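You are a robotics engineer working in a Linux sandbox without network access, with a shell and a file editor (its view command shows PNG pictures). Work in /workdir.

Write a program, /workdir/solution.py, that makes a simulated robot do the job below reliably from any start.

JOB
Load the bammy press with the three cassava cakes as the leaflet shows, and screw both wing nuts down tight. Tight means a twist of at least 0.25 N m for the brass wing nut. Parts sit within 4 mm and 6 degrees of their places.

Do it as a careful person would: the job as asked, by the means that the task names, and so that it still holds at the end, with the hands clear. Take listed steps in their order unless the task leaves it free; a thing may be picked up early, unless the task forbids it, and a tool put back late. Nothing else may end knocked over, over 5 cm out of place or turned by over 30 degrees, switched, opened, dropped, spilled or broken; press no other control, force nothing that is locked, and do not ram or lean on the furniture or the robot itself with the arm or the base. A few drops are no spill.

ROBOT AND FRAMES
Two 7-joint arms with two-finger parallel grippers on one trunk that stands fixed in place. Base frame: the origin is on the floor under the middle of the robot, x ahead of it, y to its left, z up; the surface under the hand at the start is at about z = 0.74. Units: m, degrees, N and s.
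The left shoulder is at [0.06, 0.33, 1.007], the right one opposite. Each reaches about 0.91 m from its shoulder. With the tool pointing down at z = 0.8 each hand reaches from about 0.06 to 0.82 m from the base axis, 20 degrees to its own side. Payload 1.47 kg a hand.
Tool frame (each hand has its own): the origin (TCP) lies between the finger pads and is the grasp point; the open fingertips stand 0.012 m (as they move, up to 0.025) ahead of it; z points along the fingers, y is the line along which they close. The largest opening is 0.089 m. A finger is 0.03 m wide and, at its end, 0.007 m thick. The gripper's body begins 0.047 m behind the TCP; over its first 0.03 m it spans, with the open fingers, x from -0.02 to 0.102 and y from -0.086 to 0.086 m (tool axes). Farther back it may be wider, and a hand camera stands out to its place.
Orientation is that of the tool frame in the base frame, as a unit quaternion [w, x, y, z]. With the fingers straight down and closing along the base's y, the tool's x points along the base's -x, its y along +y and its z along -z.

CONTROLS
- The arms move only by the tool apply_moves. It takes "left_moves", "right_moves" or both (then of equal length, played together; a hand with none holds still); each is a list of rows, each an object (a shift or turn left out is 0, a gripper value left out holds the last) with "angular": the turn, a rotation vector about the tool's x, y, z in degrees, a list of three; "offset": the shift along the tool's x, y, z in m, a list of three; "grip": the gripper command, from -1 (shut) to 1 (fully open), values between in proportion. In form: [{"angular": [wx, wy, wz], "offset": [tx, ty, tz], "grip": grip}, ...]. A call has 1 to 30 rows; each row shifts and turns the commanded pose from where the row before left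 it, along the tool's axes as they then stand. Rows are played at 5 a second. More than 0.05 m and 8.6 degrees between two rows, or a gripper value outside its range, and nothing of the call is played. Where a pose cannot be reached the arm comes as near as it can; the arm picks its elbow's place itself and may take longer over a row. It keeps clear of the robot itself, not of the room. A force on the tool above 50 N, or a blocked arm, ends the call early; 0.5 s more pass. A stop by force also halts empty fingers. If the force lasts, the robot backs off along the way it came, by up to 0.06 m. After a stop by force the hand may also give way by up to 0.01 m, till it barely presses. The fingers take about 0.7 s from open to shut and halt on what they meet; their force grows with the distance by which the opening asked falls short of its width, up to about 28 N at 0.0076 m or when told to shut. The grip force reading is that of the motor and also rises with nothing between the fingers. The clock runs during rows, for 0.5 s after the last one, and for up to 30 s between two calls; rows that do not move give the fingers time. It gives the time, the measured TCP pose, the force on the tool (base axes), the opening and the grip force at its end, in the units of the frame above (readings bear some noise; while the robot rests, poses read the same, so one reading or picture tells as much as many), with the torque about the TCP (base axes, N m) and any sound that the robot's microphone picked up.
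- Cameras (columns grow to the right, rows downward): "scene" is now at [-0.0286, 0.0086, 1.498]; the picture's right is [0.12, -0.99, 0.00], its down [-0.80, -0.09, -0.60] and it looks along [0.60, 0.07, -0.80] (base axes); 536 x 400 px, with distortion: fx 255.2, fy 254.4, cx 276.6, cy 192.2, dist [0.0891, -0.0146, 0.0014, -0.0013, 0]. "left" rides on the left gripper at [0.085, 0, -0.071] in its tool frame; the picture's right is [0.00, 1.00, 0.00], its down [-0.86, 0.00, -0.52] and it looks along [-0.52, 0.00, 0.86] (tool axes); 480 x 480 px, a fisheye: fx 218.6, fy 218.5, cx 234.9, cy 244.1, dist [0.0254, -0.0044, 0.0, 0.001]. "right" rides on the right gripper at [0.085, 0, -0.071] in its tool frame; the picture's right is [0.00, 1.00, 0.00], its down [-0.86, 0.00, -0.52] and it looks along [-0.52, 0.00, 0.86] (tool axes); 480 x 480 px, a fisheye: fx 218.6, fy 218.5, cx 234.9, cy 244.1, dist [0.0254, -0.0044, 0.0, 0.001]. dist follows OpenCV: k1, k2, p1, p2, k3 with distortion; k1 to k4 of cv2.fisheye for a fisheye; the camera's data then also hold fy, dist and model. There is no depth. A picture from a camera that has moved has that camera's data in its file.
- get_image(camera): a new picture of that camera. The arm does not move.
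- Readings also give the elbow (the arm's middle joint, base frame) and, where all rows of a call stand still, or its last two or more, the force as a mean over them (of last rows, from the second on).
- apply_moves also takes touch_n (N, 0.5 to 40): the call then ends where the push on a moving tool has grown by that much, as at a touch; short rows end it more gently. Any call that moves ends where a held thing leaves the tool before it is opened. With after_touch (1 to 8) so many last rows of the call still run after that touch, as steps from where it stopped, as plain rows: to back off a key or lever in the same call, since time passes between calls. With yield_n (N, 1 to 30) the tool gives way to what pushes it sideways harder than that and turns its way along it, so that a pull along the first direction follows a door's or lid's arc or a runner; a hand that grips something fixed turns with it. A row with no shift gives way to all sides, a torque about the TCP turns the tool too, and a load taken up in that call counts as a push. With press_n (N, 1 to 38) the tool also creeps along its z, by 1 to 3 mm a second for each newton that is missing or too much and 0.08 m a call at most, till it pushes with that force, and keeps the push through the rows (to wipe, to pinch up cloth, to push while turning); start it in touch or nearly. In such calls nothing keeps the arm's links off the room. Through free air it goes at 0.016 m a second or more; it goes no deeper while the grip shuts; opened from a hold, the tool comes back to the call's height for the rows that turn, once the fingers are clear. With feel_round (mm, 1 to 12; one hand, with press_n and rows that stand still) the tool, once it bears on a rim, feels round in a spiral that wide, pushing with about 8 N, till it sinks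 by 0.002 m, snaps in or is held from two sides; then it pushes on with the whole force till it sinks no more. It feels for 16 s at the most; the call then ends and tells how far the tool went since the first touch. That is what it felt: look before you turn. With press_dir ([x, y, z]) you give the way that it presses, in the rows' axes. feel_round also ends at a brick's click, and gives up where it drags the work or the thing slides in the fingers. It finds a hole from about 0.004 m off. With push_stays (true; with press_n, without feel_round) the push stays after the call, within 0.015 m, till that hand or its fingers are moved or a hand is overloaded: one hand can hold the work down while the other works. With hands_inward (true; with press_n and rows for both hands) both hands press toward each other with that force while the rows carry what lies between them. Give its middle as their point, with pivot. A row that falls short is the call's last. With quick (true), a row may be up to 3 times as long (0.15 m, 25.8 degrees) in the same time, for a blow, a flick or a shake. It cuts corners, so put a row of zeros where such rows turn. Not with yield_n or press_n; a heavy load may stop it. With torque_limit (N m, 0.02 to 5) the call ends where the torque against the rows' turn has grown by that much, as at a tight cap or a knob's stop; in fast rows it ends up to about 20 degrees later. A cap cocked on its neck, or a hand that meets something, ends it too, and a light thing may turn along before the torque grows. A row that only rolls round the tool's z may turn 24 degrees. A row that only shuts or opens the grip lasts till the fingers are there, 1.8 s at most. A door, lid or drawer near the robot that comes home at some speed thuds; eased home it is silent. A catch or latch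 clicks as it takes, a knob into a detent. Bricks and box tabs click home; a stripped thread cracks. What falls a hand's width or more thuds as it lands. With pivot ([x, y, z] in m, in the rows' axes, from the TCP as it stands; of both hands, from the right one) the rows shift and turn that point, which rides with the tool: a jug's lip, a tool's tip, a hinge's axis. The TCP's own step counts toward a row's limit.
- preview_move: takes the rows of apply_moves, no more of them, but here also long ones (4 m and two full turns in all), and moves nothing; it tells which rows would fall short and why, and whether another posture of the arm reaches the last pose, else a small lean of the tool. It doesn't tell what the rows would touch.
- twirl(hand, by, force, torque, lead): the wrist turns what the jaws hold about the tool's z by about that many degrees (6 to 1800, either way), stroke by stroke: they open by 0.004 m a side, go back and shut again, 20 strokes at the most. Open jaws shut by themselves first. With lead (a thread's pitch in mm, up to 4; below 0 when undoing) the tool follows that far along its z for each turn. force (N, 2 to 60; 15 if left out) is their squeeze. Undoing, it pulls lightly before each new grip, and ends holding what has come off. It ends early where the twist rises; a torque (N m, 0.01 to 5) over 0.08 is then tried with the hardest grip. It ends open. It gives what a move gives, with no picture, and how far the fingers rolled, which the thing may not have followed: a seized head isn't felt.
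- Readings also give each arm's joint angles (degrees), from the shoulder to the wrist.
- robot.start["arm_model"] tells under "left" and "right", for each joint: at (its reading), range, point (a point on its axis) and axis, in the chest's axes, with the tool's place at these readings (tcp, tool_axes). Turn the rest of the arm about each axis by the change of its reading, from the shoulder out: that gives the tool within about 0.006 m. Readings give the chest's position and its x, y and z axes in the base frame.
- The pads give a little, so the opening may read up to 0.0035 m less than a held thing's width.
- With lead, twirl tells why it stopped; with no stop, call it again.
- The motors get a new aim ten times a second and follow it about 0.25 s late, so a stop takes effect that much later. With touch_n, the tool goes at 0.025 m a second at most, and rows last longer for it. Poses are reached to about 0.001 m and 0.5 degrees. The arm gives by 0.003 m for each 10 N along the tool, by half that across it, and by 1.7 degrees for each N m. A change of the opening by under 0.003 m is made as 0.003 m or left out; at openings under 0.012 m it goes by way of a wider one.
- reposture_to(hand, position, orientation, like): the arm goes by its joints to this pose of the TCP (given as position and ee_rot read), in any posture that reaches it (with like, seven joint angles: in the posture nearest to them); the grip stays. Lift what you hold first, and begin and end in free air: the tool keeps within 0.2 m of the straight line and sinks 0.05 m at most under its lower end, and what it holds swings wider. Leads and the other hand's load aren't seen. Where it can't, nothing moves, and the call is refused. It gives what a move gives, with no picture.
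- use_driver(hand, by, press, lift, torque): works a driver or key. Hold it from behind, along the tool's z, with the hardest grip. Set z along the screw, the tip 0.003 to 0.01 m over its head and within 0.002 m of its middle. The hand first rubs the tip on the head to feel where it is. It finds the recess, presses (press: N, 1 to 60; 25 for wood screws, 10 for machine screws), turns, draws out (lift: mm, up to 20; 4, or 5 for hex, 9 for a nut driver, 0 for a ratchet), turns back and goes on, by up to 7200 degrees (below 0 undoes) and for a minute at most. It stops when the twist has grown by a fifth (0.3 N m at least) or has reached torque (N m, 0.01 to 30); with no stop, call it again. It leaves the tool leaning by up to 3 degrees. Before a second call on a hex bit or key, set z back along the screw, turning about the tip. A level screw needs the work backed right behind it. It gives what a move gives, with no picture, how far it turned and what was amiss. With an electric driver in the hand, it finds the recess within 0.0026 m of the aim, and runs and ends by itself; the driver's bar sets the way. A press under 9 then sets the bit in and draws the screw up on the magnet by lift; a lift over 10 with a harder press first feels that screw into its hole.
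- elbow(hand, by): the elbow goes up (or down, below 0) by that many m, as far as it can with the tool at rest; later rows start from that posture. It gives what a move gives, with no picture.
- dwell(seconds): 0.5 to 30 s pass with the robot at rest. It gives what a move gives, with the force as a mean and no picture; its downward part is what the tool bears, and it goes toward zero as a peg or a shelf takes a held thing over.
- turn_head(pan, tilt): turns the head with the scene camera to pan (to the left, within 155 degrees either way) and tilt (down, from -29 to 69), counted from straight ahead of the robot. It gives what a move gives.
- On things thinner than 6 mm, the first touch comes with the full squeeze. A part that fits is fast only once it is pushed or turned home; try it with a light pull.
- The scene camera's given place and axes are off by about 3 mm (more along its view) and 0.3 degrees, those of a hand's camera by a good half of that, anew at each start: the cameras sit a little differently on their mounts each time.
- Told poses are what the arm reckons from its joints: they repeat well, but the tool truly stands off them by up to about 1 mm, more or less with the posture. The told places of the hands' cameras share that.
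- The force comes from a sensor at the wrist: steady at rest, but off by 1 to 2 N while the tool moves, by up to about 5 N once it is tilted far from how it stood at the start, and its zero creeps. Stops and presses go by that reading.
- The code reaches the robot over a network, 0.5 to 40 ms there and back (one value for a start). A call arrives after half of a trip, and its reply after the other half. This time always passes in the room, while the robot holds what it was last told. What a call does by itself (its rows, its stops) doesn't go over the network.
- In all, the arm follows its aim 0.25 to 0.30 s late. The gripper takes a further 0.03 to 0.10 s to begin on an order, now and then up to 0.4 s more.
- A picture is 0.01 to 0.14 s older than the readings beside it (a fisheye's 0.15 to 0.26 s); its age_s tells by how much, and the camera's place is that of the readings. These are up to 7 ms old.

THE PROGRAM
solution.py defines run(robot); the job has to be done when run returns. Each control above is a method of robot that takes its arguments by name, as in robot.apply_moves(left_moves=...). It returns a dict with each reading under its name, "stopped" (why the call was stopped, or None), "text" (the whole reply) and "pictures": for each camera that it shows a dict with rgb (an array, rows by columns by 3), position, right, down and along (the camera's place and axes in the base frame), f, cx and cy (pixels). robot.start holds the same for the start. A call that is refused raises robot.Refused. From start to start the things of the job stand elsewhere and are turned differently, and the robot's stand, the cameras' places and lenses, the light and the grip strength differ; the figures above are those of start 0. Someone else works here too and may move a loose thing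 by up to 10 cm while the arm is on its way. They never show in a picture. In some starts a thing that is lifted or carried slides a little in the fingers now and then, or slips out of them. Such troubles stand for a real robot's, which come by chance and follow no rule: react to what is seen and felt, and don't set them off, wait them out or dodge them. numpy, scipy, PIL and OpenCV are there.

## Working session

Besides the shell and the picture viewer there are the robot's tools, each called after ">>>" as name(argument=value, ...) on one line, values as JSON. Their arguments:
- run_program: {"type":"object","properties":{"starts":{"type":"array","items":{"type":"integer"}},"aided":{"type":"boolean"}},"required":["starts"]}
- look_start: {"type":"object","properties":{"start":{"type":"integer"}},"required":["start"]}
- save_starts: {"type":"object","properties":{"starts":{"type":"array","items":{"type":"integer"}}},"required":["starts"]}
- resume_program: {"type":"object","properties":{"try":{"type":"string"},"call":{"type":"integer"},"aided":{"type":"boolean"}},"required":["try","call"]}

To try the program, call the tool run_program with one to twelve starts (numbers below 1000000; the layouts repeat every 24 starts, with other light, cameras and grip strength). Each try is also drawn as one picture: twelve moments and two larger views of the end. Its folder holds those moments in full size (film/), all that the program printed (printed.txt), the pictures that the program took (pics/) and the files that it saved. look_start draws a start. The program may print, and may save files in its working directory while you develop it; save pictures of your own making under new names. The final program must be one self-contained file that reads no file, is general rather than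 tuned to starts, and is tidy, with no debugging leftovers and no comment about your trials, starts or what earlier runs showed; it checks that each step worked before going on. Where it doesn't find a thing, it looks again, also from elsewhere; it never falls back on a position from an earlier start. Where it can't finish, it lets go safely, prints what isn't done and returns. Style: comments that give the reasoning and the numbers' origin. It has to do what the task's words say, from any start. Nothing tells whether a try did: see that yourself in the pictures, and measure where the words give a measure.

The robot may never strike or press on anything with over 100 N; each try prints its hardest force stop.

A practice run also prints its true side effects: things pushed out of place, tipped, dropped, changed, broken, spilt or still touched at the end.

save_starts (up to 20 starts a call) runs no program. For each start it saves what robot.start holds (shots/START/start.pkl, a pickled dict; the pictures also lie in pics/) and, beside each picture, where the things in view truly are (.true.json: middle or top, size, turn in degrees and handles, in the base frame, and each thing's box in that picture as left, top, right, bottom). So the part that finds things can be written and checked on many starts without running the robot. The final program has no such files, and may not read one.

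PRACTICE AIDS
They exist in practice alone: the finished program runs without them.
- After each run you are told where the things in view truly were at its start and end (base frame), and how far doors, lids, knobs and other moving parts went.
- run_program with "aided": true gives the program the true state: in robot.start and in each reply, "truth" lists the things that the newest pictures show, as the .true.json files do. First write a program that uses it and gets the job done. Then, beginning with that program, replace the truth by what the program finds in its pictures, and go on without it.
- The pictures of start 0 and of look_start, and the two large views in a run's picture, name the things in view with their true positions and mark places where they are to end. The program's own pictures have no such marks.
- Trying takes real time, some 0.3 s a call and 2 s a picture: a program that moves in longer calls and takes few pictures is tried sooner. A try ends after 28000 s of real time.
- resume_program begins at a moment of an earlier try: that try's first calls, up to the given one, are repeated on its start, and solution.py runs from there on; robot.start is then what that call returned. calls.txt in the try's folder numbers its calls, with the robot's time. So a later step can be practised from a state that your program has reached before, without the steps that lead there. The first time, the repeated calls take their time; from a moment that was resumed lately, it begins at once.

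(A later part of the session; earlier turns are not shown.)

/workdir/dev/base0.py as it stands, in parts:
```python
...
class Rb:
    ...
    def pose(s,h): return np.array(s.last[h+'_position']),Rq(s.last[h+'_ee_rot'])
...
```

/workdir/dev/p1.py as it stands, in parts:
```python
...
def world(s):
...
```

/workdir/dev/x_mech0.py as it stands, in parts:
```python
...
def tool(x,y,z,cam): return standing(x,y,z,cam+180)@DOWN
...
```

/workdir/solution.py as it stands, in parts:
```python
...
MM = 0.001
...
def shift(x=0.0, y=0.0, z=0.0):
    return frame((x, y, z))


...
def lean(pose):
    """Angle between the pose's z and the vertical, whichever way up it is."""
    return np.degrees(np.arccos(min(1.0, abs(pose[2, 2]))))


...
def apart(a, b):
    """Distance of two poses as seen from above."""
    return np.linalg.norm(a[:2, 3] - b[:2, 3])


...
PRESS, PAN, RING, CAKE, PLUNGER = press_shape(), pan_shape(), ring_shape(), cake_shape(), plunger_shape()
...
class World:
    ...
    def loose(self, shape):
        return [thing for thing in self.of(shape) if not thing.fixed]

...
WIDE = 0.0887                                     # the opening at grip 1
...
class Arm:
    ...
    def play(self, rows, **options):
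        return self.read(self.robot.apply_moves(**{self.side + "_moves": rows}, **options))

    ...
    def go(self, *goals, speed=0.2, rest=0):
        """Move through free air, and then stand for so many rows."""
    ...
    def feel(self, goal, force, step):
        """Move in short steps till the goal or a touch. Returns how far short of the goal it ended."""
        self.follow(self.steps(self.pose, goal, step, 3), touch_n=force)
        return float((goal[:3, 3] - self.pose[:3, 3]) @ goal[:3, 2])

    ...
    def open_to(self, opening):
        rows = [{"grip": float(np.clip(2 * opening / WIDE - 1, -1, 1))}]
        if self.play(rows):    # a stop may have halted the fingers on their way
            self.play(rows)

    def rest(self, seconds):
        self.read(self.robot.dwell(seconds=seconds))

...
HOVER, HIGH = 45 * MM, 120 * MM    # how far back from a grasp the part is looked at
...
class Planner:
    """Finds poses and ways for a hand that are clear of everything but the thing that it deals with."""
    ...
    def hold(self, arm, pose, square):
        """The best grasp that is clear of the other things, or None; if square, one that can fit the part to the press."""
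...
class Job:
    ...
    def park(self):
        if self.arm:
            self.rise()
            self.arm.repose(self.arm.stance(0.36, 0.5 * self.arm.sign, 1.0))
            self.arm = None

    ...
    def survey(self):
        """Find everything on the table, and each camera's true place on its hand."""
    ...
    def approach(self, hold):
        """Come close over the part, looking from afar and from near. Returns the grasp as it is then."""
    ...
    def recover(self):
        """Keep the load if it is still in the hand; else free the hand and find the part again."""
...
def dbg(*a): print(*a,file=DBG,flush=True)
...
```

```bash
cd /workdir; cat src/f_plan.py src/e_arm.py
```

```text
# ---------------------------------------------------------------- planning

@dataclasses.dataclass(frozen=True)
class Grip:
    """A way to take a part; lengths in mm."""
    width: int               # of the part between the pads
    tips: tuple              # lowest and highest place for the fingertips above the part's underside
    yaws: tuple = (0, 180)   # of the tool against the part
    leans: tuple = (0,)      # about the tool's x: only for parts that cannot be met from the side that suits the arm
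    asked: int = 0           # the opening asked for to hold it
    drop: int = 3            # how far above its seat it may be let go
    beyond: float = 4        # how far past that height the hand goes on if it feels nothing
    shy: float = 4           # the part is not in if it is stopped higher than this on the way there
    fits: bool = True        # whether the part can go into the press in this grip
    corner: float = 0        # how far a pitched pad's lowest corner is brought to the part's axis, as a share

    def holds(self, arm):
        """Whether the readings are those of fingers on such a part. Empty and at rest, the squeeze reads under 0.3 N."""
        return abs(arm.opening / MM - (self.asked or self.width)) < 5 and arm.squeeze > 0.6


ALL_ROUND = tuple(range(0, 360, 15))
GRIPS = {
    # The fingers meet the 9 mm fences just before the pan is down.
    PAN: [Grip(82, (7, 11), drop=10, shy=2.5)],
    # The fingertips stay above the pan's wall, which stands 14 mm over the seats.
    RING: [Grip(59, (17, 26), ALL_ROUND, drop=5, shy=2.5)],
    # A cake gives 1 mm for 0.65 N, so this squeezes it with some 3 N, well under the 7 N that dent it.
    # There is no room for fingers in a ring: the cake is let go once its lower end is in. The fingertips stop
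    # short of the rim, as a knock on it sets them rattling on the cake.
    CAKE: [Grip(50, (7, 13), ALL_ROUND, asked=42, drop=36, beyond=-2.5, shy=5)],
    # By the knob, above the ring's rim; it is let go just above its cake, so as not to dent it.
    PLUNGER: [Grip(24, (21, 30), ALL_ROUND, beyond=-1.5, shy=5)],
    # The studs stand 35 mm over its seat: well down that way, both are in their holes.
    # At a lean of more than 18 degrees the higher finger would pass over it.
    BAR: [Grip(34, (2.5, 11), leans=(0, -9, 9, -18, 18), shy=10)],
    # By the hub: the pads miss the wings up to 27 degrees either way. By the tips of the wings only to move it.
    # The hub is so low that a pitched pad meets it with a corner only, and would squeeze it out from beside its middle.
    NUT: [Grip(20, (3, 6), (0, 22, 158, 180, 202, 338), corner=0.6), Grip(45, (4, 12), (90, 270), fits=False)],
}
PITCH = (-24, 46)                  # how far the tool may pitch about its closing axis; below 0 the camera dips
HOVER, HIGH = 45 * MM, 120 * MM    # how far back from a grasp the part is looked at


def excess_pitch(held):
    """By how much more than it may the tool would have to pitch to stand its load upright."""
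    pitch = np.degrees(np.arctan2(held[0, 2], -held[2, 2]))
    return pitch - np.clip(pitch, *PITCH)


def lies_flat(shape, pose):
    """A nut or bar on its side has one of the faces by which it is gripped on the table."""
    return shape in (NUT, BAR) and lean(pose) > 60


@dataclasses.dataclass
class Hold:
    """A planned grasp. It is square if the part stands level and the tool points straight down on it."""
    arm: Arm
    grip: Grip
    tool: np.ndarray
    opening: float
    square: bool
    cost: float


@dataclasses.dataclass
class Load:
    """How a thing sits in the hand: its pose in the tool frame as it was taken, and as it is held now."""
    hold: Hold
    taken: np.ndarray
    held: np.ndarray


class Planner:
    """Finds poses and ways for a hand that are clear of everything but the thing that it deals with."""

    # Room to spare round the hand, gap between each pad and the part (mm), and the price of making do with that.
    ROOM = ((7, 8, 0), (4, 5, 1.5), (1.5, 3, 4))
    LINK = lathe([(70, 0), (50, -50), (1, -70)], sides=12, spacing=12 * MM).skin()    # underside of wrist or forearm

    def __init__(self, world, thing):
        self.world, self.thing, self.shape = world, thing, thing and thing.shape
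        bodies = world.bodies(thing)
        self.relief = functools.lru_cache(None)(lambda margin: Relief(bodies, margin * MM))

    def lift(self, arm, tool, opening, margin):
        """How far the hand, at an opening in mm, and the arm behind it have to rise to be clear."""
        wrist = tool[:3, 3] - arm.WRIST_BACK * tool[:3, 2]
        links = [self.LINK + wrist + share * (arm.shoulder - wrist) for share in (0, 0.15, 0.3)]
        return self.relief(margin).lift(np.vstack([carry(tool, hand_shape(opening).skin), *links]))

    @staticmethod
    def strain(arm, tool):
        """A price for postures near the arm's limits, and a small one for turning the hand."""
        return ((arm.roll(tool) / arm.ROLL_LIMIT) ** 4 + max(0, 2 - arm.slack(tool) / (20 * MM))
                + np.linalg.norm(turn_between(arm.pose, tool)) / 300)

    def grasps(self, arm, pose, square):
        """Price, grip and tool pose of each grasp on the thing at that pose that the arm can reach."""
        for grip in [] if lies_flat(self.shape, pose) else GRIPS[self.shape]:
            ends = [(x * 15 * MM, y * grip.width * MM / 2, 0) for x in SIDES for y in SIDES]
            for yaw, pitch, side in itertools.product(grip.yaws, range(-96, 97, 12), grip.leans):
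                if square != (grip.fits and pitch == side == 0 and lean(pose) < 8):
                    continue
                # The middle of the pads, 8 mm behind the fingertips, lies on the part's axis.
                tips = turn(z=yaw) @ DOWN @ turn(y=pitch) @ turn(x=side) @ shift(z=8 * MM)
                rise = grip.tips[0] * MM - carry(tips, ends)[:, 2].min()
                aside = -grip.corner * carry(tips, (-15 * MM * np.sign(tips[2, 0].round(3)), 0, 0))[:2]
                tool = pose @ shift(*aside, rise) @ tips @ shift(z=-fingertip(grip.width * MM))
                if tool[2, 2] < -0.64 and tool[2, 0] > -0.5 and arm.reaches(tool) and arm.reaches(tool @ shift(z=-HIGH)):
                    price = (lean(tool) / 12 + 6 * abs(tool[2, 1]) + abs(excess_pitch(inverse(tips))) / 6
                             + (not grip.fits) + 3 * self.world.failures(tool))
                    yield price + self.strain(arm, tool), grip, tool

    def hold(self, arm, pose, square):
        """The best grasp that is clear of the other things, or None; if square, one that can fit the part to the press."""
        best = None
        for cost, grip, tool in sorted(self.grasps(arm, pose, square), key=lambda grasp: grasp[0]):
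            for margin, gap, price in self.ROOM:
                if best and cost + price >= best.cost:
                    break
                opening = min(grip.width + 2 * gap, 88)
                passes = [(0, grip.width), (0, opening), (HOVER / 2, opening), (HOVER, opening), (HIGH, opening)]
                rise = max(0, 2 * MM + max(self.lift(arm, tool @ shift(z=-back), width, margin) for back, width in passes))
                total = cost + price + rise / (3 * MM)
                if rise < (grip.tips[1] - grip.tips[0]) * MM and not (best and total >= best.cost):
                    best = Hold(arm, grip, shift(z=rise) @ tool, opening * MM, square, total)
        return best

    def release(self, arm, grip, held, pose, yaws, margin):
        """The best tool pose in which to let the thing go at that pose, turned by one of the yaws; or None.

        held is the thing's pose in the tool frame. Where the fingers have no room, it is let go higher up.
        """
        options = []
        for yaw in yaws:
            tool = pose @ turn(z=yaw) @ inverse(held)
            if arm.reaches(tool, 8 * MM) and arm.reaches(shift(z=HOVER) @ tool, 8 * MM):
                drop = max(0, *(self.lift(arm, tool, width, margin) + MM for width in (grip.width, min(grip.width + 10, 88))))
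                if drop < grip.drop * MM:
                    options.append((self.strain(arm, tool) + drop / (10 * MM), shift(z=drop) @ tool))
        return min(options, key=lambda option: option[0])[1] if options else None

    def seating(self, arm, place, held=None):
        """The tool pose that lets the thing go in its place in the press, or None."""
        grip = GRIPS[self.shape][0]
        if held is None:
            held = inverse(shift(z=grip.tips[0] * MM + fingertip(grip.width * MM)) @ DOWN)
        if self.shape is NUT:
            yaws = [arm.outward(place[:3, 3]) + 90 - heading(place @ inverse(held))]    # a stroke begins at a roll of 90
        else:
            # The fingers close across the press, where the neighbours leave room.
            yaws = np.array([0, 180]) - self.shape.round * heading(inverse(held))
        return self.release(arm, grip, held, place, yaws, 3)

    def staging(self, arm, grip, held, takers, towards):
        """The tool pose that sets the thing down on a free spot from which one of the takers can take it squarely.

        A thing that had fallen over is turned upright as far as the tool can pitch; it drops the rest of the way.
        """
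        righted = shift(*held[:3, 3]) @ turn(y=excess_pitch(held)) @ frame(axes=held[:3, :3])
        low, high = self.world.area
        spots = np.mgrid[low[0] + 0.09:0.8:0.025, low[1] + 0.09:high[1] - 0.09:0.025].reshape(2, -1).T
        detour = 0.7 * np.linalg.norm(spots - self.thing.pose[:2, 3], axis=1) + np.linalg.norm(spots - towards[:2, 3], axis=1)
        for room in (35, 20, 8):
            for (x, y), yaw in itertools.product(spots[np.argsort(detour)], [0] if self.shape.round else range(0, 180, 30)):
                pose = standing(x, y, TABLE, yaw)
                points = carry(pose, self.shape.skin[::7])
                if (self.relief(room).under(points).max() > TABLE + MM
                        or np.any(points[:, :2] < low + 0.04) or np.any(points[:, :2] > high - 0.04)):
                    continue
                tool = self.release(arm, dataclasses.replace(grip, drop=10), righted, pose, grip.yaws, 7)
                # Well within reach, so that a little sliding or a rough first measure does not spoil it.
                if tool is not None and any(taker.slack(shift(z=0.1) @ pose @ DOWN) > 0.04 and self.hold(taker, pose, True)
                                            for taker in takers):
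                    lowest = carry(tool @ held, self.shape.corners)[:, 2].min()
                    return shift(z=max(TABLE - lowest, self.lift(arm, tool, grip.width, 7) + MM)) @ tool
        return None

    def toppling(self, arms):
        """Like dragging, for a thing on its side: drawn by the top edge of its underside, it tips over onto that."""
        pose = self.thing.pose
        # The bar is the same either way up.
        for pose in [pose, pose @ shift(z=self.shape.height) @ turn(x=180)][:1 + self.shape.long]:
            edge = carry(pose, self.shape.half_width * unit(pose[2, :3] * (1, 1, 0)))
            way = 28 * MM * unit(-pose[:3, 2] * (1, 1, 0))
            landed = standing(*(edge + 0.7 * way)[:2], TABLE, heading(pose))
            for arm, side in itertools.product(arms, SIDES):
                # The shut tips are 14 mm thick; a third of that lies on the thing.
                tool = shift(*(edge + 2.5 * MM * unit(way))) @ turn(z=bearing(way) + 90 * side) @ DOWN @ shift(z=-fingertip(0))
                if (self.relief(2).lift(carry(landed, self.shape.skin)) < MM and not self.world.failures(tool)
                        and all(arm.reaches(at) and self.lift(arm, at, 0, 2) < MM for at in (tool, shift(*way[:2], -10 * MM) @ tool))):
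                    return arm, tool, way
        return None

    def dragging(self, arms):
        """An arm, a pose of its shut fingers on top of the thing, and a way that draws it to where it can be taken; or None."""
        plan = lies_flat(self.shape, self.thing.pose) and self.toppling(arms)
        if plan:
            return plan
        middle, points = self.thing.middle, carry(self.thing.pose, self.shape.skin)
        top = Relief([(self.shape, self.thing.pose)], 0)
        tools = [(arm, arm.stance(*middle[:2], TABLE, roll, tilt) @ shift(z=-fingertip(0)) @ shift(x=aside * MM))
                 for tilt in (0, -15, 20, 40) for aside in (0, -8, 8) for arm in arms for roll in range(-135, 136, 15)]
        tools = [(arm, shift(z=top.lift(carry(tool, hand_shape(0).skin))) @ tool) for arm, tool in tools]
        tools = [(arm, tool) for arm, tool in tools
                 if arm.reaches(tool) and not self.world.failures(tool) and self.lift(arm, tool, 0, 2) < MM]
        # The ways that lead farthest from everything else come first.
        ways = [way for length in (50, 100) for way, _ in circles([0 * UP], length * MM, 16)]
        for way in sorted(ways, key=lambda way: np.mean(self.relief(30).under(points + way) > TABLE + MM)):
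            stages = np.linspace(0.2, 1, 5)[:, None] * way
            pose = standing(*(middle + way)[:2], TABLE, heading(self.thing.pose))
            if (all(self.relief(0).lift(points + stage) < 2 * MM for stage in stages)
                    and any(self.hold(arm, pose, square) for square in (True, False) for arm in arms)):
                for arm, tool in tools:
                    if arm.reaches(shift(*way) @ tool) and all(self.lift(arm, shift(*stage) @ tool, 0, 2) < MM for stage in stages):
                        return arm, tool, way
        return None

    def route(self, arm, goal, held=None):
        """Poses that lead to the goal, or to the lowest clear point above it.

        A carried thing is kept low and over bare table if it can be, so that little harm is done if it slips.
        """
        cloud = hand_shape(round(arm.opening / MM)).skin[::2]
        if held is not None:
            cloud = np.vstack([cloud, carry(held, self.shape.skin[::3])])
        relief, clearance = self.relief(15), 20 * MM    # room for a load to slide down in the fingers
        middle = arm.course(arm.pose, goal, [0.5])[0]
        options = []
        for aside in [None, *itertools.product((-0.2, -0.1, 0, 0.1), (-0.2, -0.1, 0, 0.1, 0.2))]:
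            corners = [arm.pose, goal] if aside is None else [arm.pose, shift(*aside) @ middle, goal]
            poses = [arm.pose] + [pose for a, b in zip(corners, corners[1:]) for pose in arm.steps(a, b, 12 * MM, 2.5)]
            lifts = np.array([max(0, relief.lift(carry(pose, cloud)) + clearance) for pose in poses])
            # Rise early and sink late, by at most 10 mm from one pose to the next.
            away = np.maximum(abs(np.subtract.outer(*[np.arange(len(poses))] * 2)) - 1, 0)
            lifts = (lifts - 10 * MM * away).max(1)
            poses = [shift(z=lift) @ pose for lift, pose in zip(lifts, poses)]
            if all(arm.slack(pose) > -8 * MM for pose in poses[::2]) and (aside is None or arm.reaches(corners[1])):
                options.append((np.sum(1 + lifts / (30 * MM)), poses))
                if held is None or options[0][0] < 1.3 * len(poses):
                    break
        if not options:
            raise Trouble(f"the {arm.side} arm finds no clear way")
        poses = min(options, key=lambda option: option[0])[1]
        return [arm.drawn_in(pose) for pose in poses[:-1:3] + poses[-1:]]


def choose(world, arms, things, place=None):
    """Of the things, the one to take next for a place, and how; None if none can be taken.

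    One that can go straight in comes first, then one that would have to be brought nearer anyway.
    The places are filled from the left, so among equals it is the leftmost.
    """
    options = []
    for thing in things:
        planner = Planner(world, thing)
        holds = [planner.hold(arm, thing.pose, True) or planner.hold(arm, thing.pose, False) for arm in arms]
        holds = [(not hold.square or place is None or planner.seating(hold.arm, place) is None, hold) for hold in holds if hold]
        if holds:
            detour, hold = min(holds, key=lambda option: 10 * option[0] + option[1].cost)
            options.append(((detour, hold.square, -thing.pose[1, 3]), thing, hold))
    return min(options, key=lambda option: option[0])[1:] if options else None
# ---------------------------------------------------------------- the arms

DOWN = frame(axes=np.diag([-1.0, 1.0, -1.0]))    # fingers down, camera on the -x side
WIDE = 0.0887                                     # the opening at grip 1


class Trouble(Exception):
    """A step did not go as it should."""


def swing_and_yaw(pose):
    """Split a tool's attitude into a yaw about the vertical and, after it, a swing away from it."""
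    axis = np.cross(-UP, pose[:3, 2])
    swing = unit(axis) * np.degrees(np.arccos(np.clip(-pose[2, 2], -1, 1)))
    return swing, heading(turn(*-swing) @ pose @ DOWN)


class Arm:
    # From the arm's model: upper arm and forearm together, and the wrist's centre behind and beside the TCP.
    STRETCH, WRIST_BACK, WRIST_ASIDE = 0.649, 0.247, 0.076
    ROLL_LIMIT = 150    # of the last joint's 175 degrees; the rest is for the elbow's drift

    def __init__(self, robot, side):
        self.robot, self.side = robot, side
        self.sign = 1 if side == "left" else -1
        self.shoulder = np.add(robot.start["chest position"], robot.start["arm_model"][side]["point"][0])
        self.mount = np.zeros(6)    # the error of its camera's mount
        self.bias = np.eye(4)       # and of its own reckoning, so that both arms agree on where the press is
        self.read(robot.start)

    def read(self, reply):
        w, x, y, z = reply[self.side + "_ee_rot"]
        self.pose = self.bias @ frame(reply[self.side + "_position"], Rotation.from_quat([x, y, z, w]).as_matrix())
        self.opening = reply[self.side + "_gripper_width"]
        self.squeeze = reply[self.side + "_grasp_force"]
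        self.force = np.array(reply[self.side + "_contact_force"])
        self.torque = np.array(reply[self.side + "_ft_torque"])
        self.reply = reply
        return reply["stopped"]

    # ---- where the arm can go

    def outward(self, position):
        return bearing(position[:2] - self.shoulder[:2])

    def roll(self, pose):
        """The last joint's angle, near enough: 0 with the camera on the side away from the shoulder."""
        return wrap(swing_and_yaw(pose)[1] - self.outward(pose[:3, 3] - self.WRIST_BACK * pose[:3, 2]) - 180)

    def slack(self, pose):
        """How much farther the arm could stretch at this pose."""
        to_flange = pose[:3, 3] - self.WRIST_BACK * pose[:3, 2] - self.shoulder
        along = to_flange @ pose[:3, 2]
        across = np.sqrt(max(to_flange @ to_flange - along ** 2, 0))
        return self.STRETCH - np.hypot(along, across - self.WRIST_ASIDE)

    def reaches(self, pose, spare=0.012):
        """The arm is neither stretched nor folded up (a wrist nearer than 0.2 m), and the roll is in range."""
        return spare < self.slack(pose) < self.STRETCH - 0.2 and abs(self.roll(pose)) < self.ROLL_LIMIT

    def drawn_in(self, pose):
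        """The pose, moved towards the shoulder as far as is needed to reach it."""
        inward = unit((self.shoulder - pose[:3, 3]) * (1, 1, 0))
        return shift(*(inward * 1.1 * max(0, 4 * MM - self.slack(pose)))) @ pose

    def stance(self, x, y, z, roll=0.0, tilt=0.0):
        """A tool pose with that roll, its fingers leaning away from the shoulder by tilt."""
        return shift(x, y, z) @ turn(z=self.outward(np.array([x, y]))) @ turn(y=-tilt) @ turn(z=180 + roll) @ DOWN

    def within(self, pose, radius, z):
        """An upright stance at that height, as near to a pose as the radius from the shoulder allows."""
        out = pose[:2, 3] - self.shoulder[:2]
        x, y = self.shoulder[:2] + unit(out) * np.clip(np.linalg.norm(out), 0.3, radius)
        return self.stance(x, y, z, self.roll(pose) if pose[2, 2] < 0 else 0)

    def course(self, start, end, shares):
        """Poses along the straight line; the tool yaws the way round that the last joint allows."""
        (swing_a, yaw_a), (swing_b, yaw_b) = swing_and_yaw(start), swing_and_yaw(end)
        sweep = self.roll(end) - self.roll(start) + wrap(self.outward(end[:3, 3]) - self.outward(start[:3, 3]))
        sweep = wrap(yaw_b - yaw_a) if abs(wrap(yaw_b - yaw_a)) < 20 else sweep + wrap(yaw_b - yaw_a - sweep)
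        return [shift(*(start[:3, 3] * (1 - s) + end[:3, 3] * s)) @ turn(*(swing_a * (1 - s) + swing_b * s))
                @ turn(z=yaw_a + sweep * s) @ DOWN for s in shares]

    def steps(self, start, end, length, angle):
        """The course cut into steps of at most that length and angle."""
        probe = self.course(start, end, [0, 0.01])
        count = max(np.linalg.norm(end[:3, 3] - start[:3, 3]) / length,
                    100 * np.linalg.norm(turn_between(*probe)) / angle, 1)
        return self.course(start, end, np.linspace(0, 1, int(np.ceil(count)) + 1)[1:])

    # ---- moving

    def play(self, rows, **options):
        return self.read(self.robot.apply_moves(**{self.side + "_moves": rows}, **options))

    def follow(self, poses, **options):
        """Play the poses as rows. Returns why the robot stopped, or None."""
        for first in range(0, len(poses), 30):
            chain = [self.pose, *poses[first:first + 30]]
            rows = [{"offset": (inverse(a) @ b)[:3, 3].tolist(), "angular": turn_between(a, b).tolist()}
                    for a, b in zip(chain, chain[1:])]
            stopped = self.play(rows, **options)
            if stopped:
                return stopped
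        return None

    def go(self, *goals, speed=0.2, rest=0):
        """Move through free air, and then stand for so many rows."""
        poses = []
        for start, end in zip([self.pose, *goals], goals):
            poses += self.steps(start, end, speed / 5, 7.5)
        stopped = self.follow(poses + [goals[-1]] * rest)
        if stopped or np.linalg.norm(self.pose[:3, 3] - goals[-1][:3, 3]) > 10 * MM:
            raise Trouble(f"the {self.side} arm did not get where it was sent ({stopped})")

    def feel(self, goal, force, step):
        """Move in short steps till the goal or a touch. Returns how far short of the goal it ended."""
        self.follow(self.steps(self.pose, goal, step, 3), touch_n=force)
        return float((goal[:3, 3] - self.pose[:3, 3]) @ goal[:3, 2])

    def repose(self, goal):
        """Go by the joints to a pose high above the table, ending with the elbow up."""
        x, y, z, w = Rotation.from_matrix(goal[:3, :3]).as_quat()
        like = [-self.sign * self.outward(goal[:3, 3]), 20, 0, 95, 0, 60, self.sign * self.roll(goal)]
        try:
            self.read(self.robot.reposture_to(hand=self.side, position=goal[:3, 3].tolist(),
                                              orientation=[w, x, y, z], like=like))
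        except self.robot.Refused:
            self.go(goal)

    def correct(self, correction, views):
        """Put its reckoning right, also for pictures already taken."""
        self.bias, self.pose = correction @ self.bias, correction @ self.pose
        for view in views:
            view.move(correction)

    def open_to(self, opening):
        rows = [{"grip": float(np.clip(2 * opening / WIDE - 1, -1, 1))}]
        if self.play(rows):    # a stop may have halted the fingers on their way
            self.play(rows)

    def rest(self, seconds):
        self.read(self.robot.dwell(seconds=seconds))

    def look(self):
        self.rest(0.5)    # a picture is up to 0.26 s older than its readings
        picture = self.robot.get_image(camera=self.side)["pictures"][self.side]
        return View(picture, self.pose, self.opening, self.mount, self.bias)
```

```bash
cd /workdir; cat src/b_shapes.py src/d_world.py
```

```text
# ---------------------------------------------------------------- the things
# Sizes in mm, measured from the parts. Each thing's origin is the middle of its underside, x along its length.

NOT_BLUE = (1.0, 0.0, -0.62)    # this mix of red, green and blue is nearly nil on the table, in light or shade
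SIDES = (-1, 1)


class Shape:
    """What a kind of thing looks like.

    colour names its class of pixels and level the height (mm) at which most of that shows from above.
    Its lines are the marks, and the outline of the outlined solids in the colour mix given;
    they may be off by slop pixels.
    """

    def __init__(self, name, solids, colour=None, level=0, marks=(), outlined=(), mix=NOT_BLUE, slop=1.0):
        self.name, self.solids, self.colour, self.level = name, solids, colour, level * MM
        self.marks, self.outlined, self.mix, self.slop = marks, outlined, np.array(mix, float), slop
        self.corners = np.vstack([solid.corners for solid in solids])
        self.half_length, self.half_width, self.height = self.corners.max(0)
        self.round, self.long = self.half_length < 1.2 * self.half_width, self.half_length > 0.1
        # Some things show other lines when they are held, in the press, or fallen over.
        self.held = self.seated = self.fallen = self

    def skin(self):
        return np.vstack([solid.skin() for solid in self.solids])


def press_shape():
    plank = block((-170.7, 170.7), (-55, 55), (0, 30))
    fences = [block((-100, 100), (43 * side, 52 * side), (30, 39)) for side in SIDES]
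    fences += [block((122 * side, 131 * side), (-30, 30), (30, 39)) for side in SIDES]
    posts = [lathe([(radius, 30), (radius, top)], (148 * side, 0), 16)
             for side in SIDES for radius, top in ((8.5, 102), (4, 137))]
    nails = circles([(158 * i, 40 * j, 31.5) for i in SIDES for j in SIDES], 3.6, 16)
    return Shape("press", [plank, *fences, *posts], "brown", 30,
                 [Marks(rectangle(170.7, 55, 30, 6), NOT_BLUE), Marks(nails, (-0.2, 0.4, 0.6))])


def pan_shape():
    walls = [block((-120, 120), (39.5 * side, 41 * side), (0, 18)) for side in SIDES]
    walls += [block((118.5 * side, 120 * side), (-41, 41), (0, 18)) for side in SIDES]
    return Shape("pan", [block((-120, 120), (-41, 41), (0, 4), 8 * MM), *walls], "grey", 12,
                 [Marks(rectangle(120.3, 41, 18), (0.5, 0.7, -0.6))])


def ring_shape():
    angles = np.linspace(0, 2 * np.pi, 21)
    staves = [Solid([(r * np.cos(a), r * np.sin(a), z) for r in (27.3, 29.5) for a in pair for z in (0, 38)], 10 * MM)
              for pair in zip(angles, angles[1:])]
    ring = Shape("ring", staves, "steel", 38, [Marks(circles([(0, 0, 38)], 27.9, 72), (0.8, 0.2, -0.2), 2.5)])
    ring.fallen = Shape("ring", staves, outlined=[lathe([(29.5, 0), (29.5, 38)])])
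    return ring


def cake_shape():
    body = lathe([(22.1, 0), (24.8, 3.7), (24.8, 20), (23, 22)])
    cake = Shape("cake", [body], "white", 22, outlined=[body], mix=(1, 0, -0.45))
    squeezed = Solid(body.corners / MM * (1.03, 0.87, 1))
    cake.held = Shape("cake", [squeezed], outlined=[squeezed], mix=cake.mix, slop=1.5)
    cake.seated = Shape("cake", [body], marks=[Marks(circles([(0, 0, 22)], 21.9, 48), (0.5, 0.5, 0))])
    return cake


def plunger_shape():
    solids = [lathe([(23, 0), (25.5, 2.8), (25.5, 16.5), (24, 18)]), lathe([(11.7, 18), (11.7, 44.6), (10.7, 45.6)], sides=24)]
    return Shape("plunger", solids, "tan", 17, outlined=solids, mix=(0.5, 0.5, -0.9))


def bar_shape():
    holes = circles([(148 * side, 0, 22) for side in SIDES], 5.1, 20)
    bar = Shape("bar", [block((-168, 168), (-17, 17), (0, 22), 8 * MM)], "brown", 22,
                [Marks(rectangle(168, 16.8, 22, 5), NOT_BLUE), Marks(holes, (-1, 0, 0))])
    bar.fallen = Shape("bar", bar.solids, outlined=bar.solids)
    return bar


def nut_shape():
    hub, wing = lathe([(11, 0), (8, 12.4)], sides=24), ((8.5, 3), (22.4, 17.4), (18, 23.4), (14.4, 22.3), (6, 12.4))
    wings = [Solid([(x * side, y, z) for x, z in wing for y in (-2, 2)], 2 * MM) for side in SIDES]
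    top = [Marks(circles([(0, 0, 12.4)], 3.8, 20), (-0.7, -0.5, 0.2)), Marks(circles([(0, 0, 12.4)], 8, 32), (0.5, 0.5, -0.6))]
    nut = Shape("nut", [hub, *wings], "brass", 12, top, wings, (0.3, 0.6, -0.7))
    nut.fallen = Shape("nut", nut.solids, outlined=nut.solids, mix=nut.mix)
    return nut


def board_shape():
    return Shape("board", [block((-130, 130), (-42.5, 42.5), (0, 12))], "green", 12,
                 [Marks(rectangle(130, 42.5, 12, 8), (-0.4, 1.3, -0.8))], slop=2)


def leaflet_shape():
    """It stands like a tent; the foot and the sides of each leaf are its lines."""
    leaves = [polyline([(x * side, y * side, z) for x, y, z in ((-210, 0, 265), (-210, -96, 0), (210, -96, 0), (210, 0, 265))], 10)
              for side in SIDES]
    tent = Solid([(210 * side, y, z) for side in SIDES for y, z in ((-96, 0), (96, 0), (0, 265))], 50 * MM)
    return Shape("leaflet", [tent], "paper", 0, [Marks(leaves[0] + leaves[1], (1, 0, -0.3))], slop=2)


PRESS, PAN, RING, CAKE, PLUNGER = press_shape(), pan_shape(), ring_shape(), cake_shape(), plunger_shape()
BAR, NUT, BOARD, LEAFLET = bar_shape(), nut_shape(), board_shape(), leaflet_shape()
COUNT = {PRESS: 1, BAR: 1, PAN: 1, BOARD: 1, LEAFLET: 1, PLUNGER: 3, CAKE: 3, RING: 3, NUT: 2}


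def fingertip(opening):
    """How far the fingertips stand ahead of the TCP: they swing on 55 mm links, 12 mm ahead when open."""
    sine = 0.645 - (0.0887 - opening) / 2 / 0.055
    return 0.012 + 0.055 * (np.sqrt(1 - sine ** 2) - 0.764)


GRIPPER_BODY = [block((-24, 32), (-52, 52), (-80, -46), 10 * MM), block((-55, 40), (-52, 52), (-200, -75), 14 * MM),
                block((72, 108), (-15, 15), (-97, -59), 8 * MM)]    # the last is the camera


@functools.lru_cache(None)
def hand_shape(opening):
    """The gripper in the tool frame, at an opening in whole mm."""
    half, tip = opening / 2, fingertip(opening * MM) / MM
    knuckle_y, knuckle_z = (np.interp(opening, [0, 27, 62, 89], track) for track in ([50, 64, 78, 86], [-35, -41, -51, -64]))
    link = (half, tip - 36), (half + 13, tip - 37), (knuckle_y, knuckle_z), (knuckle_y, knuckle_z - 6), (half / 2 + 8, -50)
    fingers = [solid for side in SIDES for solid in (
        block((-15, 15), (side * half, side * (half + 7)), (tip - 9, tip)),
        block((-15.5, 15.5), (side * half, side * (half + 12)), (tip - 38, tip - 9), 5 * MM),
        Solid([(x, side * y, z) for x in (-15, 15) for y, z in link], 8 * MM))]
    return Shape("hand", GRIPPER_BODY + fingers)


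# ---------------------------------------------------------------- finding things

# How far a fit may move from its guess: x, y, z in m, then turns about them in degrees.
SLIDING = (10 * MM, 10 * MM, 1e-6, 1e-4, 1e-4, 8)
FREE = (10 * MM, 10 * MM, 6 * MM, 12, 12, 8)
WIDE_SEARCH = (10, 6, 4, 2.5, 2)
REACH = 0.93    # no hand gets to anything that lies farther ahead


def overhead(views, colour, level, cell, area):
    """Lay the pictures out on a level as seen from above: the spots, their share of a colour, and which are seen."""
    eyes = np.array([view.eye[:2] for view in views])
    low, high = np.maximum(eyes.min(0) - 0.34, area[0]), np.minimum(eyes.max(0) + 0.34, area[1])
    spots = np.stack(np.meshgrid(*map(np.arange, low, high, (cell, cell)), [level], indexing="ij"), -1)[:, :, 0]
    total, weight = np.zeros((2, *spots.shape[:2]), np.float32)
    for view in views:
        pixels, distance = view.project(spots), np.linalg.norm(spots - view.eye, axis=-1)
        # The nearest camera counts most; past 55 degrees from the vertical things hide each other.
        trust = sample(view.clear, pixels) * (view.eye[2] - level > 0.57 * distance) / distance ** 6
        total += trust * sample(view.pixels_of(colour), pixels)
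        weight += trust
    return spots, total / np.maximum(weight, 1e-6), (weight > 0).astype(np.float32)


@functools.lru_cache(None)
def stencil(shape, yaw, cell):
    """Masks of a shape's footprint and of a band round it, each summing to 1."""
    fine, band = cell / 3, max(2 * cell, 5 * MM)
    size = 2 * int((np.hypot(shape.half_length, shape.half_width) + 2 * band) / cell) + 1
    inside = np.zeros((3 * size, 3 * size), np.uint8)
    for solid in shape.solids:
        corners = carry(turn(z=yaw), solid.corners)[:, 1::-1] / fine + (3 * size - 1) / 2
        cv2.fillConvexPoly(inside, cv2.convexHull(corners.round().astype(np.int32)), 1)
    away = cv2.distanceTransform(1 - inside, cv2.DIST_L2, 3) * fine
    masks = [cv2.resize(np.float32(mask), (size, size), interpolation=cv2.INTER_AREA)
             for mask in (inside, (away > 1.5 * MM) & (away < 1.5 * MM + band))]
    return [mask / mask.sum() for mask in masks]


def likely_poses(views, shape, area):
    """Upright poses on the table at which the shape's colour fills its footprint and ends there, best first."""
    cell = 4 * MM if shape.long else 2 * MM
    spots, share, seen = overhead(views, shape.colour, TABLE + shape.level, cell, area)
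    yaws = [0] if shape.round else range(0, 180, 3 if shape.long else 15)
    scores = []
    for yaw in yaws:
        (inside, inside_seen), (band, band_seen) = (
            [cv2.filter2D(layer, -1, mask, borderType=cv2.BORDER_CONSTANT) for layer in (share, seen)]
            for mask in stencil(shape, yaw, cell))
        scores.append(inside / np.maximum(inside_seen, 0.8) - band / np.maximum(band_seen, 0.5))
    best, which = np.max(scores, 0), np.argmax(scores, 0)
    for _ in range(COUNT[shape] + 2):
        at = np.unravel_index(best.argmax(), best.shape)
        # A ring's rim and a nut's wings never fill their footprint, and the tall leaflet spills over its own.
        if best[at] < (0.3 if shape in (RING, NUT, LEAFLET) else 0.5):
            return
        yield standing(*spots[at][:2], TABLE, yaws[which[at]])
        best[np.linalg.norm(spots - spots[at], axis=-1) < (0.1 if shape.long else 0.035)] = 0


class Relief:
    """The height of whatever stands on the table, each thing widened by a margin, on a grid of 1 mm."""

    CORNER = np.array([0.1, -0.9])

    def __init__(self, bodies, margin):
        self.heights = np.full((1100, 1900), TABLE, np.float32)
        for shape, pose in bodies:
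            for solid in shape.solids:
                corners = carry(pose, solid.corners)[:, :2]
                (i0, i1), (j0, j1) = self.cells(np.array([corners.min(0) - margin, corners.max(0) + margin + MM]))
                spots = np.mgrid[i0:i1, j0:j1].transpose(1, 2, 0) * MM + self.CORNER
                self.heights[i0:i1, j0:j1] = np.maximum(self.heights[i0:i1, j0:j1], solid.top(pose, spots, margin))

    def cells(self, points):
        cells = np.clip((points[..., :2] - self.CORNER) / MM + 0.5, 0, np.array(self.heights.shape) - 1).astype(int)
        return cells[..., 0], cells[..., 1]

    def under(self, points):
        return self.heights[self.cells(points)]

    def lift(self, points):
        """How far the points have to rise to be clear (below 0 if they are)."""
        return float((self.under(points) - points[:, 2]).max())


class Thing:
    def __init__(self, shape, pose):
        self.shape, self.pose = shape, pose
        self.fixed = shape in (PRESS, LEAFLET)    # also true of a part once it is in its place

    @property
    def middle(self):
        return carry(self.pose, UP * self.shape.height / 2)

    def covers(self, pose):
        """Whether a pose lies within its footprint."""
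        return np.all(abs(carry(inverse(self.pose), pose[:3, 3])[:2]) < (self.shape.half_length, self.shape.half_width))


def look_of(shape, pose):
    return shape.fallen if pose[2, 2] < 0.7 else shape


def attitudes(shape, yaw):
    """Ways in which a thing may lie, 15 degrees apart; a long one hardly turns from the yaw that it had."""
    if shape.long:
        return [turn(z=yaw + z) @ turn(y=y) @ turn(x=x) for z in range(-12, 13, 3) for y in (-18, -12, -6, 0, 6, 12, 18)
                for x in (-30, -15, 0, 15, 30)]
    # Rings and cakes are the same either way up.
    tilts = range(0, 91 if shape in (RING, CAKE) else 181, 15)
    return [turn(z=z) @ turn(x=x) for x in tilts
            for z in np.arange(0, 360, 15 / max(np.sin(np.radians(x)), 0.04 if shape.round else 1))]


def hunt(views, shape, near, radius, others):
    """The best fit of a thing that lies in any attitude, on whatever is there, within the radius of a pose."""
    ground, centring = Relief(others, 0), shift(z=-shape.height / 2)
    steps = np.arange(-radius, radius + MM, 3 * MM)
    spots = np.array([(x, y, 0) for x in steps for y in steps if np.hypot(x, y) <= radius]) + near[:3, 3] * (1, 1, 0)
    blurred = [cv2.GaussianBlur(view.image, (0, 0), 1.0) for view in views]
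    guesses = collections.defaultdict(list)    # for each look apart, as their lines differ in strength
    for attitude in attitudes(shape, heading(near)):
        look = look_of(shape, attitude)
        # Let it sink on each spot till it rests, and see how much of its lines shows there.
        skin = carry(attitude @ centring, shape.skin[::len(shape.skin) // 200 + 1])
        rests = spots + UP * (ground.under(spots[:, None] + skin) - skin[:, 2]).max(1, keepdims=True)
        typical = shift(*near[:2, 3], np.median(rests[:, 2])) @ attitude @ centring
        strength = []
        for view, image in zip(views, blurred):
            for points, _, outward, mix, width in traces(view, look, typical, ()):
                points, outward = carry(attitude @ centring, points[::2]), carry(attitude, outward[::2])
                inner, on, outer = (sample(image, view.project(rests[:, None] + points + side * outward)) @ mix
                                    for side in (-2.5 * MM, 0, 2.5 * MM))
                strength.append(np.clip(on - (inner + outer) / 2 if width else inner - outer, -5, 15))
        if strength:
            strength = np.hstack(strength).mean(1)
            guesses[look] += [(strength[k], shift(*rests[k]) @ attitude @ centring) for k in np.argsort(-strength)[:2]]
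    fits = [Fit(views, look, guess, FREE, others=others)
            for look in guesses for _, guess in sorted(guesses[look], key=lambda guess: -guess[0])[:30]]
    # A true fit shows enough of the thing, and neither floats nor cuts into what it lies on.
    fits = [fit for fit in fits if fit.count >= 25 and abs(ground.lift(carry(fit.pose, shape.skin))) < 8 * MM]
    return max(fits, key=lambda fit: fit.score, default=None)


class World:
    """What is known of the table and the things on it."""

    def __init__(self, views):
        spots, blue, seen = overhead(views, "blue", TABLE, 10 * MM, ((0.1, -0.9), (1.1, 1.0)))
        rows, columns = (np.flatnonzero(blue.sum(axis) > 0.25 * seen.sum(axis) + 5) for axis in (1, 0))
        self.area = spots[rows[0], columns[0], :2], spots[rows[-1], columns[-1], :2]
        self.things = []
        self.failed = []    # tool poses in which the fingers did not get what they went for

    def of(self, shape):
        return [thing for thing in self.things if thing.shape is shape]

    def loose(self, shape):
        return [thing for thing in self.of(shape) if not thing.fixed]

    def complete(self, shape):
        return len(self.of(shape)) >= COUNT[shape]

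    def failures(self, tool):
        """How often the hand has failed in about that pose."""
        return sum(apart(tool, failed) < 20 * MM and np.linalg.norm(turn_between(tool, failed)) < 25 for failed in self.failed)

    def supposing(self, extra=(), without=None):
        """The world as it would be with more things in it, or with one less."""
        other = copy.copy(self)
        other.things = [thing for thing in self.things if thing is not without] + list(extra)
        return other

    def bodies(self, but=None, near=None):
        """Shapes and poses of the things: all but one, and if asked only those near a pose."""
        return [(thing.shape, thing.pose) for thing in self.things if thing is not but
                and (near is None or apart(thing.pose, near) < 0.2 + thing.shape.half_length)]

    def measure(self, thing, views):
        """Fit a thing afresh from about where it is thought to be. It stands level unless it plainly does not."""
        shape, others = thing.shape, self.bodies(thing, thing.pose)
        views = sorted(views, key=lambda view: np.linalg.norm(view.eye - thing.middle))[:4]
        level, ground = standing(*thing.middle[:2], TABLE, heading(thing.pose)), Relief(others, 0)
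        if shape.long:
            # The search places long things less well along their length than across it.
            guesses = [level @ shift(x=along) for along in (0, -12 * MM, 12 * MM)]
        else:
            guesses = [shift(z=z - TABLE) @ level for z in {TABLE, float(ground.under(level[:3, 3]))}]
        best = max((Fit(views, shape, guess, SLIDING, WIDE_SEARCH, others) for guess in guesses), key=lambda fit: fit.score)
        if ground.under(best.pose[:3, 3]) > best.pose[2, 3] + 6 * MM:
            best.score = 0    # it cannot lie inside another thing
        odd = []
        if lean(thing.pose) > 1 or thing.pose[2, 3] > TABLE + 15 * MM:
            odd.append(Fit(views, look_of(shape, thing.pose), thing.pose, FREE, others=others))
        if shape is BAR and best.score < 0.8:
            on_its_side = level @ shift(0, shape.height / 2, shape.half_width) @ turn(x=90)
            odd += [Fit(views, shape.fallen, on_its_side @ shift(x=along), SLIDING, WIDE_SEARCH, others)
                    for along in (0, -12 * MM, 12 * MM)]
        propped = ground.lift(carry(best.pose, shape.corners)) > 3 * MM
        if not shape.long and max(fit.score for fit in [best, *odd]) < (0.85 if propped else 0.6):
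            odd.append(hunt(views, shape, shift(*thing.middle), 15 * MM, others))
        odd = max(filter(None, odd), key=lambda fit: fit.score, default=None)
        if odd: dbg('      odd', shape.name, 'level %.2f odd %.2f %.0f deg' % (best.score, odd.score, lean(odd.pose)))  # dev
        if odd and odd.score > best.score + 0.12 and (lean(odd.pose) > 8 or odd.pose[2, 3] > best.pose[2, 3] + 6 * MM):
            best = odd
        thing.pose = best.pose
        return best.score

    def discover(self, views, shape, enough=0.5):
        """Add the things of a kind that the pictures show on the table and that are not known yet."""
        for pose in likely_poses(views, shape, self.area):
            if any(thing.covers(pose) for thing in self.things if thing.shape is not BOARD or shape is BOARD):
                continue    # that colour belongs to a known thing
            new = Thing(shape, pose)
            if not self.complete(shape) and self.measure(new, views) > enough:
                dbg('      found', shape.name, new.middle, 'lean %.0f' % lean(new.pose)) if len(views) < 3 else 0  # dev
                self.things.append(new)

    def track_down(self, views, thing, radius):
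        """Add a thing if it is seen to lie in any attitude near where it was. Returns whether it is."""
        fit = hunt(views, thing.shape, thing.pose, radius, self.bodies(near=thing.pose))
        dbg('   hunted', thing.shape.name, fit and ('%.2f' % fit.score, fit.pose[:3, 3] * 1e3, 'lean %.0f' % lean(fit.pose)))  # dev
        if fit and fit.score > 0.5:
            thing.pose = fit.pose
            self.things.append(thing)
            dbg_thing('hunted', thing, views[-1])  # dev
        return thing in self.things

    def stray(self, view, shape):
        """The place of a patch of the kind's colour that no known thing accounts for, as of a fallen one; or None."""
        size, cell = min(shape.half_width, shape.height), 3 * MM
        inner = self.area[0] + 0.04, np.minimum(self.area[1] - 0.04, (REACH, np.inf))
        spots, share, _ = overhead([view], shape.colour, TABLE + size, cell, inner)
        known = np.isfinite(view.depth(self.bodies(), spots.reshape(-1, 3))).reshape(share.shape)
        share = cv2.GaussianBlur(share * (1 - cv2.dilate(np.float32(known), np.ones((3, 3)))), (0, 0), size / cell / 2)
        return standing(*spots[np.unravel_index(share.argmax(), share.shape)][:2]) if share.max() > 0.4 else None

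    def review(self, view, wanted=None):
        """Forget the loose things that a picture shows to be gone, and find where they are now."""
        for thing in [thing for thing in self.things if not thing.fixed]:
            others = self.bodies(thing, thing.pose)
            plain = (np.linalg.norm(thing.middle[:2] - view.eye[:2]) < view.eye[2] - TABLE and lean(thing.pose) < 8
                     and view.shows(carry(thing.pose, thing.shape.corners), others).mean() > 0.7)
            if plain or thing is wanted:
                fit = max((Fit([view], look_of(thing.shape, thing.pose), thing.pose, SLIDING, reaches, others)
                           for reaches in (WIDE_SEARCH, WIDE_SEARCH[2:])), key=lambda fit: fit.score)
                if fit.score < 0.3 or apart(fit.pose, thing.pose) > 9 * MM:
                    dbg('      gone', thing.shape.name, thing.middle, '%.2f %.0f' % (fit.score, apart(fit.pose, thing.pose) / MM))  # dev
                    self.things.remove(thing)
        for shape in COUNT:
            if not self.complete(shape):
                self.discover([view], shape)
```

```bash
cd /workdir; cat > dev/x_chat2.py <<'EOF'

# ---- dev: ways of closing on a cake, one way for each cake
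VARS={'d44':[52,44],'d43':[52,43],'d42':[52,42],'e43':[55,43],'o43':[43]}
def _run(robot):
    job=Job(robot); job.survey(); rng=np.random.default_rng(int(robot.start['pictures']['scene']['rgb'].sum())); n=0; done=[]
    order=list(rng.permutation(list(VARS)))
    for attempt in range(6):
        cakes=[c for c in job.world.loose(CAKE) if lean(c.pose)<2 and all(apart(c.pose,d)>.02 for d in done)]
        try:
            if job.part: job.recover(); continue
            if not cakes: break
            cake=cakes[0]; done.append(cake.pose); P=Planner(job.world,cake)
            holds=[h for h in (P.hold(a,cake.pose,True) or P.hold(a,cake.pose,False) for a in job.arms) if h]
            if not holds: continue
            job.part=cake; hold=job.approach(min(holds,key=lambda h:h.cost)); arm=hold.arm; arm.feel(hold.tool,5,4*MM)
            name=order.pop(); out=[]
            for trial in range(12):
                off=rng.normal(0,.8)
                arm.go(hold.tool@shift(y=off*MM),speed=.05); stops=''
                for k,w in enumerate(VARS[name]):
                    row={'grip':2*w*MM/WIDE-1}
                    s=arm.play([row])
                    if s: stops+='!'
                    if s and arm.opening/MM>w+3: arm.play([row]); stops+='r'
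                R=[]
                for k in range(4): arm.rest(.6); R.append((arm.opening*1e3,arm.squeeze))
                out.append('%.1f/%.1f%s'%(*np.mean(R[1:],0),stops))
                arm.open_to(hold.opening)
            dbg('TRIAL',name,arm.side,'sq' if hold.square else 'pitched','%.0f,%.0f'%tuple(cake.pose[:2,3]*1e3),*out)
            arm.go(hold.tool@shift(z=-HOVER)); job.part=None
        except Trouble as t: dbg('!!',t)
    job.park()
EOF
cat mk.sh; sh mk.sh; cat dev/x_chat2.py >> solution.py; tail -5 src/z* 2>/dev/null; ls src dev; grep -n "_run" solution.py | head
```

```text
cd /workdir; cat src/[a-h]_*.py dev/hook.py > solution.py; python -m py_compile solution.py && wc -l solution.py
1764 solution.py
dev:
bad_bar.pkl
bad_cake.pkl
bad_nut.pkl
bad_pan.pkl
bad_plunger.pkl
bad_ring.pkl
base0.py
c1.py
c2.py
c3.py
cal0.py
cam0.py
clean_v1.py
col.py
corr0.npy
corr0r.npy
ed.py
final.py
header.txt
hook.py
lay.py
layouts.pkl
leaf.py
lib.py
m0.pkl
m007.pkl
m1.py
m2.py
m3.py
m4.py
m5.py
mc.py
mc1.py
mc2.py
mc3.py
mc3_bar.pkl
p1.py
p2.py
p3.py
pics.py
resume.py
s1.py
s2.py
s3.py
s4.py
s5.py
s6.py
s7.py
s8.py
show.py
stress.py
stress2.py
sum.py
t1.py
t10.py
t11.py
t12.py
t13.py
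t14.py
t15.py
t16.py
t17.py
t18.py
t2.py
t3.py
t4.py
t5.py
t6.py
t7.py
t8.py
t9.py
worlds.pkl
worlds.py
x_cake.py
x_chat.py
x_chat2.py
x_dent.py
x_mech0.py
x_mech1.py
x_mech2.py
x_mech3.py
x_mech4.py
x_nut.py
x_stuck.py
x_survey.py

src:
a_geometry.py
b_shapes.py
c_view.py
d_world.py
e_arm.py
f_plan.py
g_job.py
1759:_run=run
1761:    try: _run(Proxy(robot))
1768:def _run(robot):
```

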